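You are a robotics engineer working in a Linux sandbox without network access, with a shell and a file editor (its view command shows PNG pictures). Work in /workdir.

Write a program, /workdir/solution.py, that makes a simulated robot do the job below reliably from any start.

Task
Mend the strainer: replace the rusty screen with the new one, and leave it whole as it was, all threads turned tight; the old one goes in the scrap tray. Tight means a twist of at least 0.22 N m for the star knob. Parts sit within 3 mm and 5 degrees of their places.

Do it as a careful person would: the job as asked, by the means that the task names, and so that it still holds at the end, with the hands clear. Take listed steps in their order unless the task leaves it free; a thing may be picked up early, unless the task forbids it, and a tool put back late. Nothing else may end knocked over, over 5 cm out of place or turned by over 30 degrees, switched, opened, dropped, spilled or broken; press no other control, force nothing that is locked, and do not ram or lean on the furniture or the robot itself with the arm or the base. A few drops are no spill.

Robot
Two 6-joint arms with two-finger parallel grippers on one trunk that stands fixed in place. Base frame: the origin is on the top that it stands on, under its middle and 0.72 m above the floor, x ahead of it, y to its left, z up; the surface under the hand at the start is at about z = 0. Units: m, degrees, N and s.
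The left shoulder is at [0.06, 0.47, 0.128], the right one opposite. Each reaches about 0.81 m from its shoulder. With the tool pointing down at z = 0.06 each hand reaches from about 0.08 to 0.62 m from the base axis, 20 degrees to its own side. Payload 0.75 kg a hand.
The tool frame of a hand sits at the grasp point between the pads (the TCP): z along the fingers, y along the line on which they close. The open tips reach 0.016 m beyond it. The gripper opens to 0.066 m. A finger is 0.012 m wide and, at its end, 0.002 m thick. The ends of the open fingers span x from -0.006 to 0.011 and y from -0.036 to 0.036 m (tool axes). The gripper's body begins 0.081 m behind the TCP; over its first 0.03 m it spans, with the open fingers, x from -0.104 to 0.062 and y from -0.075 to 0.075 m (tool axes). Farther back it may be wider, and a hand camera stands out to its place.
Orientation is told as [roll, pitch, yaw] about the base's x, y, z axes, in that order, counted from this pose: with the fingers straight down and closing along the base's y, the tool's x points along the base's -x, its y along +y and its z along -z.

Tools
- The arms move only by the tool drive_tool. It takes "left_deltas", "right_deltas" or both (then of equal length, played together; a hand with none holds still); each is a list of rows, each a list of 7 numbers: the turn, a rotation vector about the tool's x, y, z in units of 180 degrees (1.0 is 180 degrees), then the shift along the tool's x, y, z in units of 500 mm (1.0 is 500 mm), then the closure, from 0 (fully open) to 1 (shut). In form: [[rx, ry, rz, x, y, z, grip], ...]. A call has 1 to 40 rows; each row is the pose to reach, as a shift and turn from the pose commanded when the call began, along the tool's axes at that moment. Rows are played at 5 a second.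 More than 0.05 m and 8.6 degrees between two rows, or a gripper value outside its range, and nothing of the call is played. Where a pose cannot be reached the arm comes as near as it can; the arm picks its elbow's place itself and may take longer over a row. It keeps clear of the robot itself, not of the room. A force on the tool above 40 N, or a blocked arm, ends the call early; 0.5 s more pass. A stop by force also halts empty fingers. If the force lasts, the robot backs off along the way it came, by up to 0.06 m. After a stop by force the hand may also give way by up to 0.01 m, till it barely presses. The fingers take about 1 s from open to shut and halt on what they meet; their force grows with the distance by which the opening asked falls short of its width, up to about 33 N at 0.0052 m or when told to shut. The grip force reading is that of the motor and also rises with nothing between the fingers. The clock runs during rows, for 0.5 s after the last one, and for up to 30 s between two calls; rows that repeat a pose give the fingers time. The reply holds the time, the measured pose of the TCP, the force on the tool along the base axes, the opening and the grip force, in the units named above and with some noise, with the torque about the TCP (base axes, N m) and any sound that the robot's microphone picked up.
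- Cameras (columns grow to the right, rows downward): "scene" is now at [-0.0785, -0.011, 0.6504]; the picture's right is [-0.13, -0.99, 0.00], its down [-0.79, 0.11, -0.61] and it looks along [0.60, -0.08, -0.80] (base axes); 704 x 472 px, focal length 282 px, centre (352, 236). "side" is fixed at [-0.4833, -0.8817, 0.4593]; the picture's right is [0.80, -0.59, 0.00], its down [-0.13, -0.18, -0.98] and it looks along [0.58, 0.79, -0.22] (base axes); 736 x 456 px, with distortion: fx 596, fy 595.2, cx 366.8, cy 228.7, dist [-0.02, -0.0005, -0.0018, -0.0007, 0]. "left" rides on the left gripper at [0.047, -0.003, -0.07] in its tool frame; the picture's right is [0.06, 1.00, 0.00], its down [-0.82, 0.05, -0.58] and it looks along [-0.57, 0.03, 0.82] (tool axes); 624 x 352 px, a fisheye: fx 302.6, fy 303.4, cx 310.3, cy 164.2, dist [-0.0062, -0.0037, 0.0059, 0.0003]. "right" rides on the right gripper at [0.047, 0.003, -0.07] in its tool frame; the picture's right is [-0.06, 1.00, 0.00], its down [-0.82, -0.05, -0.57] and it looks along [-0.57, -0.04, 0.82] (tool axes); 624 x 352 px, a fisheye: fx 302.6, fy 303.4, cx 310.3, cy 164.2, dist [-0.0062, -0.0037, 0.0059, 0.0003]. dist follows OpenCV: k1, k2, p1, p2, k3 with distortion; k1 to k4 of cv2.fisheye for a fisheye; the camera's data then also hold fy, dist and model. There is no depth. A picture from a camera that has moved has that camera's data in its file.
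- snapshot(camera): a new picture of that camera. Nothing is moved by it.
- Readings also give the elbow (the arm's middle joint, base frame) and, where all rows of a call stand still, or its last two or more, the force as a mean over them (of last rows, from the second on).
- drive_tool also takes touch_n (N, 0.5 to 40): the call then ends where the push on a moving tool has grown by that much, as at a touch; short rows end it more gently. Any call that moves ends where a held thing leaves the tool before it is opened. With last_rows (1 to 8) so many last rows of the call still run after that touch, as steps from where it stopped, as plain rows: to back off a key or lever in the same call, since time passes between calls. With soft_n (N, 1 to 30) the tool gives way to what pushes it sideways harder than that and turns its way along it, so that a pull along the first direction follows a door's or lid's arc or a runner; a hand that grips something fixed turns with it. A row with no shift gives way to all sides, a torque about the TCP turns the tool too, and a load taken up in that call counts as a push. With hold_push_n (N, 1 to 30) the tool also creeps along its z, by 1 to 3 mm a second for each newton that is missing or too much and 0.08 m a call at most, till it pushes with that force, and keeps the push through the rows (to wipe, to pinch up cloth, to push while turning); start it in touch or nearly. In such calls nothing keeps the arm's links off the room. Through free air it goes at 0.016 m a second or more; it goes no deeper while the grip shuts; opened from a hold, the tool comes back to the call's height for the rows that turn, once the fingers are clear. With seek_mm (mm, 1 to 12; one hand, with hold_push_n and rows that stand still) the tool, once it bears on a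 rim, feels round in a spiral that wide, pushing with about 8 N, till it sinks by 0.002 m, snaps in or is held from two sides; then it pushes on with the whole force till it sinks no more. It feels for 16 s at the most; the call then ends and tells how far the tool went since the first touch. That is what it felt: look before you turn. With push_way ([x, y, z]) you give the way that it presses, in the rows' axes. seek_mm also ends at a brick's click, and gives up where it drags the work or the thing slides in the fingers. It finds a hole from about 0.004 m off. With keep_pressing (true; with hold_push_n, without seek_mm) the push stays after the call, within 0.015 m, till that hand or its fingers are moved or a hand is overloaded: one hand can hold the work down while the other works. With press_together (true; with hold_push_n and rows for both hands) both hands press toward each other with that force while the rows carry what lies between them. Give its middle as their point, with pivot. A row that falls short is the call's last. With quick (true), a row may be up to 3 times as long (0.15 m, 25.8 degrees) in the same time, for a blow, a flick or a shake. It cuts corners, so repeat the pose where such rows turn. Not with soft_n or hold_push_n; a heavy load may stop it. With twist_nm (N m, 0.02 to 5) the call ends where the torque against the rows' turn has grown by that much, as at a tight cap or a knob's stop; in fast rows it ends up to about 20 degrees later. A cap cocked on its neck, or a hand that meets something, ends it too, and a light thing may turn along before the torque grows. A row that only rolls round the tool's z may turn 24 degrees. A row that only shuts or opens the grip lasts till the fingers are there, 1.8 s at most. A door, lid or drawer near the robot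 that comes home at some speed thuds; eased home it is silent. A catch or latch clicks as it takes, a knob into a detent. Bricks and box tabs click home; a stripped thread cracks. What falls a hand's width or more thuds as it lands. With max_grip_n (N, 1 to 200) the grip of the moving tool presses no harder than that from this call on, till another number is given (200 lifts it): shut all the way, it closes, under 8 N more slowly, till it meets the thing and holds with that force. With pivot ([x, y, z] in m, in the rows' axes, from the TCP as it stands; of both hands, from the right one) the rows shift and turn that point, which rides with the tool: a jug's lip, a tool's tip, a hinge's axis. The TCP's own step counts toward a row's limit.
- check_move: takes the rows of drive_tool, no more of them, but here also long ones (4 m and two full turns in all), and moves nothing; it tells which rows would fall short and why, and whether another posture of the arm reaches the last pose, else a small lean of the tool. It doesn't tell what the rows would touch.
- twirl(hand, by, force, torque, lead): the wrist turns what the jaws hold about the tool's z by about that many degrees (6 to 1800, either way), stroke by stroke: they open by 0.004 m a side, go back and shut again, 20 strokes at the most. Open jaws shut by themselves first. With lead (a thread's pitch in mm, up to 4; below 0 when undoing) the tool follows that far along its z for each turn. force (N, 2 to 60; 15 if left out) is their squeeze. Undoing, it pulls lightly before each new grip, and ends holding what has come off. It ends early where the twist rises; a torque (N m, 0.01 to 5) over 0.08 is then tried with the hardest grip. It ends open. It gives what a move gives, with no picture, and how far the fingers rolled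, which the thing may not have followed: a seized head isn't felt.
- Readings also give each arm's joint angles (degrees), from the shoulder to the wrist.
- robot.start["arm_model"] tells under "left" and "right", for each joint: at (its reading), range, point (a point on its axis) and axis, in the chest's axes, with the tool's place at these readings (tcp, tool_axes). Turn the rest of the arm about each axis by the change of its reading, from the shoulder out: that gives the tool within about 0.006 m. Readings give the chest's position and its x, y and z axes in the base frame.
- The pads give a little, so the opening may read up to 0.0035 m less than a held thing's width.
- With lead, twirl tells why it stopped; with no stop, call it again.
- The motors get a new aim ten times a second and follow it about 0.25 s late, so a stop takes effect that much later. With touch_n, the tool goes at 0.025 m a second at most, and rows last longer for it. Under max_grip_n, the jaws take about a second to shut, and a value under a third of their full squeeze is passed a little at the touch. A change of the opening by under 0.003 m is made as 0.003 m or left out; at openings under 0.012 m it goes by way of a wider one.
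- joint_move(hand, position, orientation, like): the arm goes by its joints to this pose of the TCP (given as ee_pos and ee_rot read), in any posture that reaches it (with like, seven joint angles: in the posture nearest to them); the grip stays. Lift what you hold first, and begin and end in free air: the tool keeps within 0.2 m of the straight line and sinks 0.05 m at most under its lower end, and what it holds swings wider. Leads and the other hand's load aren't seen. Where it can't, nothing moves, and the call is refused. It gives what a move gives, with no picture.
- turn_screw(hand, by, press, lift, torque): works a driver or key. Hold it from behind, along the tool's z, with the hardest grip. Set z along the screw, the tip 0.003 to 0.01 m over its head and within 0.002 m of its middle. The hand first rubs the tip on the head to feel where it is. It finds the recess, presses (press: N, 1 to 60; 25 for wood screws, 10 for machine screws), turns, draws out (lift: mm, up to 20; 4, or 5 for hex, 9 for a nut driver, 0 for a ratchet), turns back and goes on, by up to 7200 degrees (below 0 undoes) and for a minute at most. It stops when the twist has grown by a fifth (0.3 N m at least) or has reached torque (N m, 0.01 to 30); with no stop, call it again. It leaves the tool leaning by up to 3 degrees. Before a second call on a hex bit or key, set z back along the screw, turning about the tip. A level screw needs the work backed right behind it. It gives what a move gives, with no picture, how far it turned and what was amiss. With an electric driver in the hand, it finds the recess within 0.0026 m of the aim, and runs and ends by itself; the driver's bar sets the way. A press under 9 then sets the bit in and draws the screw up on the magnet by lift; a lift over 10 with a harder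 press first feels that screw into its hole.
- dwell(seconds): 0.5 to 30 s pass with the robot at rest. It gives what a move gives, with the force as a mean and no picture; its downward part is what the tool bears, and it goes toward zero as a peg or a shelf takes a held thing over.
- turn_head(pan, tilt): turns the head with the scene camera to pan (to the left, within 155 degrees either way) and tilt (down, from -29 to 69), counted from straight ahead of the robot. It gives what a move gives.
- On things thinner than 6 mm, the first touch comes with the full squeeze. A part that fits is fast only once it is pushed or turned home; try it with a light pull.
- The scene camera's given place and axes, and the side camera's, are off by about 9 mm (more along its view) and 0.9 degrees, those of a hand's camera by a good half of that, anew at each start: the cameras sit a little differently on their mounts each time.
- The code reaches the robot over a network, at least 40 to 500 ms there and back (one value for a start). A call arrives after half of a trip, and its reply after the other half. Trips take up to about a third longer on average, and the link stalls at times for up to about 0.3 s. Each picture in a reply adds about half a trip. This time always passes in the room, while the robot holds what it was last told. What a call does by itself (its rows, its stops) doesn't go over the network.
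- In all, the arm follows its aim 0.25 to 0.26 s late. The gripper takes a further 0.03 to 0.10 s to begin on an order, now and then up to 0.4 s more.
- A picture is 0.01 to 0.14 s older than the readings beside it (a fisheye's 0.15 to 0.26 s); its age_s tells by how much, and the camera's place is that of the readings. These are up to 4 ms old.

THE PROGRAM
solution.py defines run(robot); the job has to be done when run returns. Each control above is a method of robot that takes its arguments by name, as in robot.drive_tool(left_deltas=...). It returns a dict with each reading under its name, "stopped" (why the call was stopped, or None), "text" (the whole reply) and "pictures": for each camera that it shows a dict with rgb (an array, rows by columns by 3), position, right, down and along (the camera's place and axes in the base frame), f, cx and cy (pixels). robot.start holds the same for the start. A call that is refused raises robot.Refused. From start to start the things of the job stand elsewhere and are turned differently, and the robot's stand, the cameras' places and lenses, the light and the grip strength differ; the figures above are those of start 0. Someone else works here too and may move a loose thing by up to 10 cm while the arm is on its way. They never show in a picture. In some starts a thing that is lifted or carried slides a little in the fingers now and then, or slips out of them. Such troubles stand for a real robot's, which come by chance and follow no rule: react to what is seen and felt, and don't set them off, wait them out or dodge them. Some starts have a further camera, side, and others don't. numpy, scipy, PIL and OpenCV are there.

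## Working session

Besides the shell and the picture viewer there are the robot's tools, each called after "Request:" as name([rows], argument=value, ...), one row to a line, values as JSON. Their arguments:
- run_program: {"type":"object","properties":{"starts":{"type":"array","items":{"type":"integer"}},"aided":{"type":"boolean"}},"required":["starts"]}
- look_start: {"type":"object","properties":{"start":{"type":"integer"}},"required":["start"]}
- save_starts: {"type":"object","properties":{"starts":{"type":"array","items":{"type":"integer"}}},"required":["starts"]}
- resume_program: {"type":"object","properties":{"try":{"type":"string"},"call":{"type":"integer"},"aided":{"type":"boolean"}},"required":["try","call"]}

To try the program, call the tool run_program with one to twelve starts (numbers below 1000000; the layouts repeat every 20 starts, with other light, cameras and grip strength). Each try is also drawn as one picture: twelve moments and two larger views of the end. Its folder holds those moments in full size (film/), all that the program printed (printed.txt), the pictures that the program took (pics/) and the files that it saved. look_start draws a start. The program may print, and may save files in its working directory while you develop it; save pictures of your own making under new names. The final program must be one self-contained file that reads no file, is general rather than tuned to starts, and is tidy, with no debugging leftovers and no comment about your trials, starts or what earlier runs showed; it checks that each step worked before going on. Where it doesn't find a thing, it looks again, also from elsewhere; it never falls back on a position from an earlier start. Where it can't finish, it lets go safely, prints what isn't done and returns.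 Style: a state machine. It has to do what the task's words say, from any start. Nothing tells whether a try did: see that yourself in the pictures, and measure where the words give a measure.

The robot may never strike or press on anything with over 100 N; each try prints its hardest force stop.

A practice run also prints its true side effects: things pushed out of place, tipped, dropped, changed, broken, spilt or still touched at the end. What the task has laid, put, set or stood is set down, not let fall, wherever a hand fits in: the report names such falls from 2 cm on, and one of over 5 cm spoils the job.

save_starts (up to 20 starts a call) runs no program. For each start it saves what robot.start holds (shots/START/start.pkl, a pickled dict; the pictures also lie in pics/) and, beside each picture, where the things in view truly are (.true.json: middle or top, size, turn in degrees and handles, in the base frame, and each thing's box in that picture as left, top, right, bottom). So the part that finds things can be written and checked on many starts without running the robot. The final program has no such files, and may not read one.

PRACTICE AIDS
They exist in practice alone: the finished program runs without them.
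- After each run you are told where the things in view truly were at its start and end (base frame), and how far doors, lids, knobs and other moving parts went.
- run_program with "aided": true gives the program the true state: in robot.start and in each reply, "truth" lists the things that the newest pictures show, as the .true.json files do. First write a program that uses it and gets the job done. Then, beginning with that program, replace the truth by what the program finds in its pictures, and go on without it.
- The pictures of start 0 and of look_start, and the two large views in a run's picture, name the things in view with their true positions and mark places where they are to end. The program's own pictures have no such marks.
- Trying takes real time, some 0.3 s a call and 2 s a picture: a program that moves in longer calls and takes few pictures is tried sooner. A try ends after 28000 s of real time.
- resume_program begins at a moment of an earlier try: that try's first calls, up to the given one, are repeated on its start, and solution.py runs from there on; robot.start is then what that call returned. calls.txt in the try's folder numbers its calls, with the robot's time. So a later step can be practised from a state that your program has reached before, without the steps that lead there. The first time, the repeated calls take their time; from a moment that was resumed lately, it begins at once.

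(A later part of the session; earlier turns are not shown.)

Request:
run_program(starts=[160,161,166,173], aided=true)

```text
start 160: the program ran to its end; ended at 1339 s after 600 calls; force stops 0; side effects: none; picture: runs/058_start160/film.png
truly, at the start (base frame, m): new screen middle [0.294, 0.132, 0.034], turned -38.0 degrees; strainer cover middle [0.2, 0.1, 0.075], turned -90.0 degrees; clamp bar middle [0.2, 0.1, 0.1], turned -90.0 degrees; star knob middle [0.2, 0.156, 0.118], turned -90.0 degrees; star knob middle [0.2, 0.044, 0.118], turned -90.0 degrees; scrap tray top [0.29, -0.125, 0.004], turned -90.0 degrees; leaflet middle [0.475, 0.19, 0.133], turned -89.0 degrees; burner cap middle [0.16, -0.26, 0.009], turned -102.0 degrees; scrap tray middle [0.29, -0.125, 0.015], turned -90.0 degrees
truly, at the end (base frame, m): new screen middle [0.201, 0.1, 0.05], turned -38.0 degrees; strainer cover middle [0.2, 0.099, 0.075], turned -90.0 degrees; clamp bar middle [0.199, 0.099, 0.1], turned -90.0 degrees; star knob middle [0.2, 0.156, 0.118], turned -118.0 degrees; star knob middle [0.2, 0.044, 0.119], turned 116.0 degrees; rusty screen middle [0.289, -0.125, 0.038], turned -106.0 degrees; scrap tray top [0.29, -0.125, 0.004], turned -90.0 degrees; leaflet middle [0.475, 0.19, 0.133], turned -89.0 degrees; burner cap middle [0.16, -0.26, 0.009], turned -102.0 degrees; scrap tray middle [0.29, -0.125, 0.015], turned -90.0 degrees
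tighten 0.27 of 0.24; tighten 0.28 of 0.27; tighten 0.86 of 0.85; tighten 0.90 of 0.85; sounds set()
right final angle past design 16.5 steps 11 undo twist -0.1
left  final angle past design 19.5 steps 9 undo twist -0.82
calls 601 clock 1339.2 real 1349 cpu 85

start 161: the program ran to its end; ended at 1464 s after 609 calls; force stops 0; side effects: none; picture: runs/058_start161/film.png
truly, at the start (base frame, m): new screen middle [0.061, 0.196, 0.034], turned -41.0 degrees; strainer cover middle [0.2, 0.0, 0.075], turned -90.0 degrees; clamp bar middle [0.2, 0.0, 0.1], turned -90.0 degrees; star knob middle [0.2, 0.056, 0.118], turned -90.0 degrees; star knob middle [0.2, -0.056, 0.118], turned -90.0 degrees; scrap tray top [0.29, -0.225, 0.004], turned -90.0 degrees; leaflet middle [0.412, 0.128, 0.133], turned -73.0 degrees; scrap tray middle [0.29, -0.225, 0.015], turned -90.0 degrees; burner cap middle [0.16, -0.36, 0.009], turned -102.0 degrees
truly, at the end (base frame, m): new screen middle [0.201, 0.0, 0.05], turned -55.0 degrees; strainer cover middle [0.2, 0.0, 0.075], turned -91.0 degrees; clamp bar middle [0.199, -0.001, 0.1], turned -90.0 degrees; star knob middle [0.2, 0.056, 0.118], turned 50.0 degrees; star knob middle [0.2, -0.056, 0.119], turned -41.0 degrees; rusty screen middle [0.29, -0.223, 0.038], turned -106.0 degrees; scrap tray top [0.29, -0.225, 0.004], turned -90.0 degrees; leaflet middle [0.412, 0.128, 0.133], turned -73.0 degrees; burner cap middle [0.16, -0.36, 0.009], turned -102.0 degrees; scrap tray middle [0.29, -0.225, 0.015], turned -90.0 degrees
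tighten 0.30 of 0.29; tighten 0.26 of 0.25; tighten 0.88 of 0.85; tighten 0.85 of 0.85; sounds set()
right final angle past design 16.5 steps 11 undo twist -0.14
left  final angle past design 19.5 steps 9 undo twist -0.76
calls 610 clock 1463.7 real 1495 cpu 104

start 166: the program ran to its end; ended at 1470 s after 709 calls; force stops 0; side effects: none; picture: runs/058_start166/film.png
truly, at the start (base frame, m): new screen middle [0.165, 0.168, 0.034], turned 9.0 degrees; strainer cover middle [0.1, 0.05, 0.075], turned -90.0 degrees; clamp bar middle [0.1, 0.05, 0.1], turned -90.0 degrees; star knob middle [0.1, 0.106, 0.118], turned -90.0 degrees; star knob middle [0.1, -0.006, 0.118], turned -90.0 degrees; scrap tray top [0.19, -0.175, 0.004], turned -90.0 degrees; leaflet middle [0.331, 0.158, 0.133], turned -83.0 degrees; burner cap middle [0.06, -0.31, 0.009], turned -102.0 degrees; scrap tray middle [0.19, -0.175, 0.015], turned -90.0 degrees
truly, at the end (base frame, m): new screen middle [0.1, 0.049, 0.05], turned 9.0 degrees; strainer cover middle [0.1, 0.051, 0.075], turned -89.0 degrees; clamp bar middle [0.099, 0.05, 0.1], turned -90.0 degrees; star knob middle [0.1, 0.106, 0.118], turned -138.0 degrees; star knob middle [0.1, -0.006, 0.119], turned -78.0 degrees; rusty screen middle [0.189, -0.174, 0.038], turned -105.0 degrees; scrap tray top [0.19, -0.175, 0.004], turned -90.0 degrees; leaflet middle [0.331, 0.158, 0.133], turned -83.0 degrees; scrap tray middle [0.19, -0.175, 0.015], turned -90.0 degrees; burner cap middle [0.06, -0.31, 0.009], turned -102.0 degrees
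tighten 0.26 of 0.26; tighten 0.24 of 0.24; tighten 0.87 of 0.85; tighten 0.90 of 0.85; sounds set()
right final angle past design 18.5 steps 10 undo twist -0.13
left  final angle past design 17.5 steps 10 undo twist -0.78
calls 710 clock 1470.2 real 1492 cpu 86

start 173: the program ran to its end; ended at 1617 s after 647 calls; force stops 0; side effects: none; picture: runs/058_start173/film.png
truly, at the start (base frame, m): new screen middle [0.12, 0.213, 0.034], turned -4.0 degrees; strainer cover middle [0.15, 0.05, 0.075], turned -90.0 degrees; clamp bar middle [0.15, 0.05, 0.1], turned -90.0 degrees; star knob middle [0.15, 0.106, 0.118], turned -90.0 degrees; star knob middle [0.15, -0.006, 0.118], turned -90.0 degrees; scrap tray top [0.24, -0.175, 0.004], turned -90.0 degrees; leaflet middle [0.426, 0.118, 0.133], turned -91.0 degrees; scrap tray middle [0.24, -0.175, 0.015], turned -90.0 degrees; burner cap middle [0.11, -0.31, 0.009], turned -102.0 degrees
truly, at the end (base frame, m): new screen middle [0.15, 0.05, 0.05], turned -9.0 degrees; strainer cover middle [0.15, 0.049, 0.075], turned -93.0 degrees; clamp bar middle [0.149, 0.049, 0.1], turned -90.0 degrees; star knob middle [0.15, 0.106, 0.118], turned 51.0 degrees; star knob middle [0.15, -0.006, 0.119], turned 106.0 degrees; rusty screen middle [0.239, -0.173, 0.038], turned -100.0 degrees; scrap tray top [0.24, -0.175, 0.004], turned -90.0 degrees; leaflet middle [0.426, 0.118, 0.133], turned -91.0 degrees; scrap tray middle [0.24, -0.175, 0.015], turned -90.0 degrees; burner cap middle [0.11, -0.31, 0.009], turned -102.0 degrees
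tighten 0.30 of 0.28; tighten 0.27 of 0.22; tighten 0.86 of 0.85; tighten 0.96 of 0.85; sounds set()
right final angle past design 12.5 steps 12 undo twist -0.09
left  final angle past design 22.5 steps 8 undo twist -0.92
calls 648 clock 1616.9 real 1616 cpu 92
```

```bash
cd /workdir && cat mk.sh && ls src dev runs | head -120 && wc -l src/*
```

```text
#!/bin/bash
# usage: mk.sh [dev files to append]
cd /workdir
if [ -n "$1" ]; then cat src/[a-z]_*.py dev/hook.py dev/state.py "$@" > solution.py; else cat src/[a-z]_*.py > solution.py; fi
cat src/[a-z]_*.py dev/hook.py > dev/lib.py
python3 -c "import ast;ast.parse(open('solution.py').read())"
dev:
V14.pkl
V15.pkl
ba.py
ba8.pkl
ba8b.pkl
base.py
calls.py
e1.py
e10.py
e11.py
e12.py
e13.py
e14.py
e15.py
e16.py
e17.py
e18.py
e19.py
e2.py
e20.py
e21.py
e22.py
e23.py
e24.py
e25.py
e26.py
e27.py
e28.py
e29.py
e3.py
e4.py
e5.py
e6.py
e7.py
e8.py
e9.py
ed.py
free.py
gauge.py
geo.py
grab.py
hook.py
inject.py
kin.py
lib.py
lint.py
model.py
mont.py
moved.py
odd.pkl
off.py
olddump.py
poses8.pkl
probe.py
rep.py
resume.py
show.py
sol_023.py
sol_028.py
src_020
src_023
src_027
src_037
src_041
state.py
states
surveys.pkl
surveys2.pkl
t1.py
t10.py
t11.py
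t12.py
t13.py
t14.py
t15.py
t16.py
t17.py
t18.py
t19.py
t2.py
t20.py
t21.py
t22.py
t23.py
t24.py
t25.py
t26.py
t27.py
t28.py
t3.py
t30.py
t31.py
t32.py
t33.py
t34.py
t35.py
t36.py
t37.py
t38.py
t4.py
t40.py
t41.py
t42.py
t43.py
t44.py
t45.py
t46.py
t47.py
t48.py
t49.py
t5.py
t50.py
t51.py
t52.py
t53.py
t54.py
t55.py
t56.py
t57.py
    99 src/a_geometry.py
   117 src/b_solids.py
    98 src/c_parts.py
   278 src/d_vision.py
   279 src/e_arm.py
   309 src/f_bench.py
   483 src/g_hand.py
   414 src/h_job.py
  2077 total
```

```bash
cd /workdir && cat src/h_job.py
```

```text
# ---------------------------------------------------------------- the job

HEAD_POSES = [(5, 62), (-15, 56), (25, 56), (5, 48), (5, 69)]
SNUG_TWIST, TIGHT_TWISTS = 0.2, (0.85, 0.7, 0.55, 0.4)
PAD_MIDDLE = 0.002
MOST_FAILURES = 10
MOST_MOVES = 8


class Job:
    """The steps of the job. Each may be begun again after trouble, and raises Trouble unless it has worked."""

    def __init__(self, robot):
        self.robot, self.bench, self.head, self.head_base = robot, Bench(), None, EYE
        self.hands = [Hand(robot, side, self.bench) for side in ("left", "right")]
        self.hand, self.failures = self.hands[0], 0

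    def use(self, hand):
        for other in self.hands:
            if other is not hand:
                other.park()
        self.hand = hand
        hand.learn_errors()
        self.bench.base = hand.base(hand.errors)
        return hand

    def nearest_hands(self, *places):
        return sorted(self.hands, key=lambda hand: max(norm(place[:2, 3] - hand.shoulder[:2]) for place in places))

    # -- finding things

    def overviews(self, most=None):
        for head in HEAD_POSES[:most]:
            self.withdraw()
            if head != self.head:
                self.robot.turn_head(pan=head[0], tilt=head[1])
                self.robot.dwell(seconds=0.5)
                self.head = head
            picture = self.robot.snapshot(camera="scene")["pictures"]["scene"]
            yield View(picture, self.head_base @ camera_pose(picture))

    def close_views(self, hands, point, radius, count):
        """Views of a point from up to so many sides, by the first of these hands that gets any."""
        for hand in hands:
            views = any(hand.viewpoints(point, radius)) and self.use(hand).views_of(point, radius, count)
            if views:
                return views
        return []

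    def survey(self):
        bench = self.bench
        if bench.overview is None:
            self.find_strainer()
            self.find_leaflet()
        for thing in (bench.tray, bench.new_screen):
            if thing.place is None:
                thing.place = next(self.hunt(thing), None)
            if thing.place is None:
                raise Trouble(f"the {thing.name} is not to be found")

    def find_strainer(self):
        self.head_base = EYE
        for view in self.overviews():
            score, where = search([view], partial(placed, BODY), [turn("z", yaw) for yaw in range(-90, 90, 15)],
                                  np.array([0.25, 0, 0]), 0.3, 1.8)[0]
            fit = fit_part([view], BODY, where, [], sigmas([0.01, 0.01, 10], [10, 10, 0.01]), (5, 3, 2, 2))
            if score > 0.3 and fit.share > 0.35:
                self.bench.base = self.head_base = inv(fit.where)
                for hand in self.hands:
                    hand.base_guess = self.bench.base
                return
        raise Trouble("the strainer is not to be seen")

    def find_leaflet(self):
        """Find the leaflet from the head. That it stands on the table tells how far off the head truly is."""
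        bench, leaflet = self.bench, self.bench.leaflet
        postures = [raised(posture, height * MM) for posture in leaflet.standing for height in range(-36, 37, 18)]
        for view in self.overviews():
            score, where = search([view], leaflet.looks, postures, np.array([0.3, 0, 0]), 0.3, leaflet.blur)[0]
            fit = fit_part([view], LEAFLET, where, placed(BODY), sigmas([0.5, 0.5, 5], 15), (5, 4, 3, 2, 2))
            if score > leaflet.likeness_needed and fit.good:
                eye = view.camera[:3, 3]
                correction = shift(*-eye * fit.where[2, 3] / eye[2])
                self.head_base, view.camera = correction @ self.head_base, correction @ view.camera
                leaflet.place = shift(*(correction @ fit.where)[:2, 3]) @ turn("z", heading(fit.where))
                bench.overview = bench.overview or view
                return
        if leaflet.place is None:
            raise Trouble("the leaflet is not to be seen")

    def scan(self, thing, centre):
        """Yields where a thing may lie, as a hand sees it from high over a point of the table."""
        for view in self.close_views(self.nearest_hands(shift(*centre)), np.r_[centre[:2], 0.13], 0.05, 1):
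            yield from self.bench.spot(view, thing, thing.standing + thing.lying[::2], centre, 0.2)

    def hunt(self, thing):
        """Look all over the table for a thing, from the head and then with the hands. Yields where it may be."""
        bench = self.bench
        for view in self.overviews(2):
            yield from bench.spot(view, thing, thing.standing, np.array([0.05, 0, 0]), 0.42)
        for centre in sorted(disc(0.42, 0.16), key=lambda centre: norm(centre - thing.last_seen)):
            if apply(inv(bench.base), centre)[0] > -0.1:
                yield from self.scan(thing, centre)

    def near_guesses(self, thing):
        """Yields where a thing may be: where it was, near by, or lodged on the strainer."""
        lodged = [raised(thing.seat, thing.entry)] if isinstance(thing, Part) else []
        if thing.place is not None:
            thing.last_seen = thing.place[:3, 3]
            yield thing.place
        if norm(thing.last_seen[:2]) < 0.08:
            yield from lodged
        yield from self.scan(thing, thing.last_seen)
        yield from lodged

    def examine(self, thing, guess, goals):
        """Look at a guess from several sides. Gives the merit of the likeliest pose there, that pose and a view."""
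        thing.place, top = guess, np.r_[thing.foot(guess)[:2], apply(guess, thing.points)[:, 2].max()]
        views = self.close_views(self.nearest_hands(guess, *goals), top, thing.radius, 3)
        find = (*self.bench.identify(views, thing), views[0]) if views else (0, guess, None)
        thing.place = None
        return find

    def locate(self, thing, *goals):
        """Make sure how a thing lies. Gives a view that shows it."""
        examined, best = [], (0, None, None)
        for guesses, needed in ((self.near_guesses(thing), SURE if self.failures > 2 else LIKELY),
                                (self.hunt(thing), LIKELY)):
            for guess in guesses:
                if all(norm(thing.foot(guess) - foot) > 0.012 for foot in examined):
                    examined.append(thing.foot(guess))
                    best = max(best, self.examine(thing, guess, goals), key=itemgetter(0))
                    if best[0] > SURE:
                        break
            if best[0] > needed:
                _, thing.place, view = best
                return view
        raise Trouble(f"the {thing.name} is not to be found")

    # -- moving parts

    def take(self, hands, part, grasps_of):
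        """Pick a part up with the first of these hands that can, in another way after each failure; or give None."""
        for hand in hands[::-1] if self.failures % 4 == 3 else hands:
            grasps = grasps_of(hand) and grasps_of(self.use(hand))
            if grasps:
                hand.pick_up(part, grasps[max(0, self.failures - 1) ** 2 % len(grasps)])
                return hand
        return None

    def take_somehow(self, hands, part):
        hand = (self.take(hands, part, lambda hand: hand.grasps(part, part.place))
                or self.take(hands, part, lambda hand: hand.rough_grasps(part)))
        if hand is None:
            raise Trouble(f"there is no way to grip the {part.name}")
        return hand

    def relocate(self, part, goal):
        """Move a part to a free spot from which it can be taken to a goal; more nearly upright, if it has fallen."""
        if isinstance(part, Knob) and part.over_seat:
            part.seated, part.turns = True, 0
            self.unscrew(part)
        else:
            self.take_somehow(self.nearest_hands(part.place), part).put_aside(self.nearest_hands(goal)[0])

    def put_in_order(self, part):
        """See that a loose part stands upright on the table."""
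        for _ in range(MOST_MOVES):
            self.locate(part)
            if part.stands:
                return
            self.relocate(part, part.seat)
        raise Trouble(f"the {part.name} cannot be stood up")

    def fetch(self, part, goal, suits):
        """Get a part into a hand with a grip that suits; where there is none, it is moved first. Gives that hand."""
        for _ in range(MOST_MOVES):
            if not part.seated:
                self.locate(part, goal)
            hand = self.take(self.nearest_hands(part.place, goal), part,
                             lambda hand: hand.grasps(part, part.place, suits))
            if hand:
                return hand
            self.relocate(part, goal)
        raise Trouble(f"the {part.name} cannot be gripped as it has to be")

    def fetch_for_seat(self, part):
        return self.fetch(part, part.seat,
                          lambda hand, grip: part.stands and lean(grip) > 174 and hand.seatings(part, grip, part.seat))

    def set_aside(self, hand):
        part = hand.held
        hand.put_aside(hand)
        found = self.bench.track(hand.look(), part)
        part.place = part.place if found is None else found
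        if found is None or not part.stands:
            raise Trouble(f"the {part.name} does not stand where it was put")

    def remove(self, part):
        if part.seated:
            hands = sorted(self.nearest_hands(part.seat), key=lambda hand: not hand.has_room_for(part))
            self.set_aside(self.take_somehow(hands, part))
        else:
            self.put_in_order(part)

    def scrapped(self):
        return self.bench.tray_floor(self.locate(self.bench.tray))[1] > 0.04

    def scrap(self):
        tray, part = self.bench.tray, self.bench.old_screen
        if self.scrapped() and not part.seated:
            return
        floor = [raised(tray.place, TRAY_FLOOR)]
        hand = self.fetch(part, tray.place, lambda hand, grip: hand.can_land(part, grip, floor))
        landing = hand.hover(floor, tray.height + 0.015)
        if self.bench.tray_floor(hand.look(), hand.load)[0] > 0.2:
            raise Trouble("the scrap tray is not under the hand")
        hand.put_down(landing)
        if not self.scrapped():
            raise Trouble("the rusty screen is not in the scrap tray")

    def fit(self, part):
        hand = self.fetch_for_seat(part)
        hand.insert(part.seat)
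        hand.let_go()
        if not self.bench.sits(hand.look(), part):
            raise Trouble(f"the {part.name} does not sit in its place")
        part.place, part.seated = part.seat, True

    # -- the knobs

    def grasp_knob(self, knob, undo, aside=0.0):
        """Bring the open fingers round a knob on its stud. Gives the hand, its yaw and the limits of its yaw."""
        knob.place = knob.on_thread
        self.locate(knob)
        if not knob.over_seat:
            knob.seated = knob.down = False
            raise Trouble(f"the {knob.name} has fallen off its stud")
        low, high = self.hand.sweep(knob.grasp_on_thread(0)[:3, 3])
        flat = heading(knob.place) + 90
        yaw = low + (flat - low) % 60 if undo else high - (high - flat) % 60
        knob.place = knob.on_thread @ turn("z", yaw - 90)
        self.hand.reach_for(knob, knob.grasp_on_thread(yaw) @ shift(-aside))
        return self.hand, yaw, low, high

    def unscrew(self, knob):
        if not knob.seated:
            return self.put_in_order(knob)
        hand, yaw, _, high = self.grasp_knob(knob, undo=True)
        knob.down, stroke = False, (high - yaw) // 60 * 60
        while True:
            hand.centre_on(knob.grasp_on_thread(yaw))
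            hand.squeeze(knob)
            if knob.turns == 0 and not hand.tug():
                break
            if not hand.nudge_by(rolled(stroke, 8 if knob.turns >= knob.THREAD else 20)):
                raise Trouble(f"the {knob.name} does not turn")
            knob.turns -= stroke
            knob.place = knob.on_thread @ turn("z", heading(hand.tool) - 90)
            if knob.turns <= 0 and not hand.tug():
                break
            if knob.turns < -1500:
                knob.turns = 0
                raise Trouble(f"the {knob.name} does not come off")
            hand.wind_back(-stroke)
        knob.place = raised(knob.place, hand.tool[2, 3] - knob.grip_height - knob.place[2, 3])
        hand.lift(knob)
        self.set_aside(hand)

    def start_thread(self, knob):
        """Set a knob on its stud and turn it until it holds against a light pull."""
        hand = self.fetch_for_seat(knob)
        knob.turns = 0
        low, high = hand.sweep(knob.grasp_on_thread(0)[:3, 3])
        entry, stroke = knob.seat[2, 3] + knob.entry - knob.on_thread[2, 3], (high - low - 20) // 60 * 60
        seat = knob.on_thread @ turn("z", high - heading(inv(hand.grip)))
        hand.go([raised(seat @ inv(hand.grip), entry + 0.022)])
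        for _ in range(3):
            hand.lower_into(seat, entry)
            hand.nudge_by(rolled(-stroke, 10))
            hand.check_hold()
            if hand.tug():
                hand.held, knob.place, knob.seated, knob.turns = None, seat, True, stroke
                hand.wind_back(stroke)
                return hand, high, low, high
            hand.rise(0.012)
            hand.nudge_by(rolled(stroke, 22))
        raise Trouble(f"the {knob.name} does not catch its thread")

    def screw_on(self, knob):
        """Run a knob down until it bears on the bar, and ease it a little, so that the bar can come level."""
        if knob.seated and knob.turns <= 0:
            self.unscrew(knob)
        hand, yaw, low, high = self.grasp_knob(knob, undo=False) if knob.seated else self.start_thread(knob)
        free_twists = []
        while not knob.down:
            hand.centre_on(knob.grasp_on_thread(yaw))
            hand.squeeze(knob)
            stroke, start = (yaw - low - 20) // 60 * 60, heading(hand.command)
            nearly_home = knob.turns + stroke > knob.THREAD - 360
            hand.nudge_by(rolled(-stroke, 6 if nearly_home else 16), twist_nm=0.15)
            free_twist = np.median(free_twists) if free_twists else 0.06
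            if hand.reply["stopped"] or hand.twist > free_twist + 0.12:
                knob.down = hand.tighten(free_twist + SNUG_TWIST) >= free_twist + SNUG_TWIST
                if knob.down:
                    hand.nudge_by(rolled(12, 4))
            elif not nearly_home:
                free_twists.append(hand.twist)
            turned = round(start - heading(hand.command) + 15) % 360 - 15
            knob.turns += turned
            if knob.turns > knob.THREAD + 1500:
                knob.turns = knob.THREAD
                raise Trouble(f"the {knob.name} does not come down on the bar")
            back = 0 if knob.down else (high + 1 - yaw + turned) // 60 * 60
            hand.wind_back(back)
            yaw += back - turned
        hand.rise(0.05)
        if knob.turns < knob.THREAD - 720:
            self.unscrew(knob)
            raise Trouble(f"the {knob.name} jams before it is down")
        knob.place, knob.turns = knob.seat, knob.THREAD

    def tighten(self, knob):
        """Turn a knob tight with a good margin, since the bar rocks; with less of it where the fingers slip."""
        if not knob.down:
            self.screw_on(knob)
        hand, _, _, _ = self.grasp_knob(knob, undo=False, aside=PAD_MIDDLE)
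        hand.squeeze(knob)
        wanted = TIGHT_TWISTS[min(self.failures, len(TIGHT_TWISTS) - 1)]
        twist = hand.tighten(wanted)
        knob.down = twist > SNUG_TWIST
        hand.set_opening(0.05)
        hand.rise(0.05)
        if twist < wanted:
            raise Trouble(f"the {knob.name} has taken only {twist:.2f} N m")

    # -- trouble and the end

    def get_free(self):
        """Get the working hand empty and up into free air."""
        hand = self.hand
        if hand.parked or self.bench.overview is None:
            return
        if hand.still_holds():
            hand.back_off(0.19, 0.02)
            hand.put_aside(hand)
        else:
            hand.set_opening(max(hand.width, 0.05))
            hand.back_off(0.17, 0.045)

    def recover(self):
        """Get ready for another attempt. Where the trouble lasts, the leaflet may have been pushed."""
        self.get_free()
        if self.failures % 3 == 2 and self.bench.overview is not None:
            self.find_leaflet()

    def put_back(self):
        """Leave what the hand still holds in its seat on the strainer."""
        hand, part = self.hand, self.hand.held
        if part:
            hand.insert(part.on_thread if isinstance(part, Knob) else part.seat)
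            hand.let_go()

    def withdraw(self):
        for hand in self.hands:
            hand.park()


def steps_of(job):
    bench = job.bench
    return [("look over the bench", job.survey),
            *((f"unscrew the {knob.name}", partial(job.unscrew, knob)) for knob in bench.knobs[::-1]),
            ("lift off the clamp bar", partial(job.remove, bench.bar)),
            ("lift off the cover", partial(job.remove, bench.cover)),
            ("scrap the rusty screen", job.scrap),
            ("put in the new screen", partial(job.fit, bench.new_screen)),
            ("put on the cover", partial(job.fit, bench.cover)),
            ("put on the clamp bar", partial(job.fit, bench.bar)),
            *((f"screw on the {knob.name}", partial(job.screw_on, knob)) for knob in bench.knobs),
            *((f"tighten the {knob.name}", partial(job.tighten, knob)) for knob in bench.knobs[::-1]),
            ("take the hands away", job.withdraw)]


class State(enum.Enum):
    WORKING, RECOVERING, GIVING_UP, FINISHED = range(4)


def succeeds(action):
    try:
        action()
    except Exception as trouble:
        print(f"trouble: {trouble}")
        return False
    return True


def run(robot):
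    job = Job(robot)
    steps, state = steps_of(job), State.WORKING
    while state is not State.FINISHED:
        if state is State.GIVING_UP:
            for action in (job.get_free, job.put_back, job.withdraw):
                succeeds(action)
            print("not done: " + "; ".join(name for name, _ in steps))
            state = State.FINISHED
        elif not succeeds(job.recover if state is State.RECOVERING else steps[0][1]):
            job.failures += 1
            state = State.RECOVERING if job.failures < MOST_FAILURES else State.GIVING_UP
        elif state is State.RECOVERING:
            state = State.WORKING
        else:
            print(f"done: {steps[0][0]}")
            steps, job.failures = steps[1:], 0
            state = State.WORKING if steps else State.FINISHED
```

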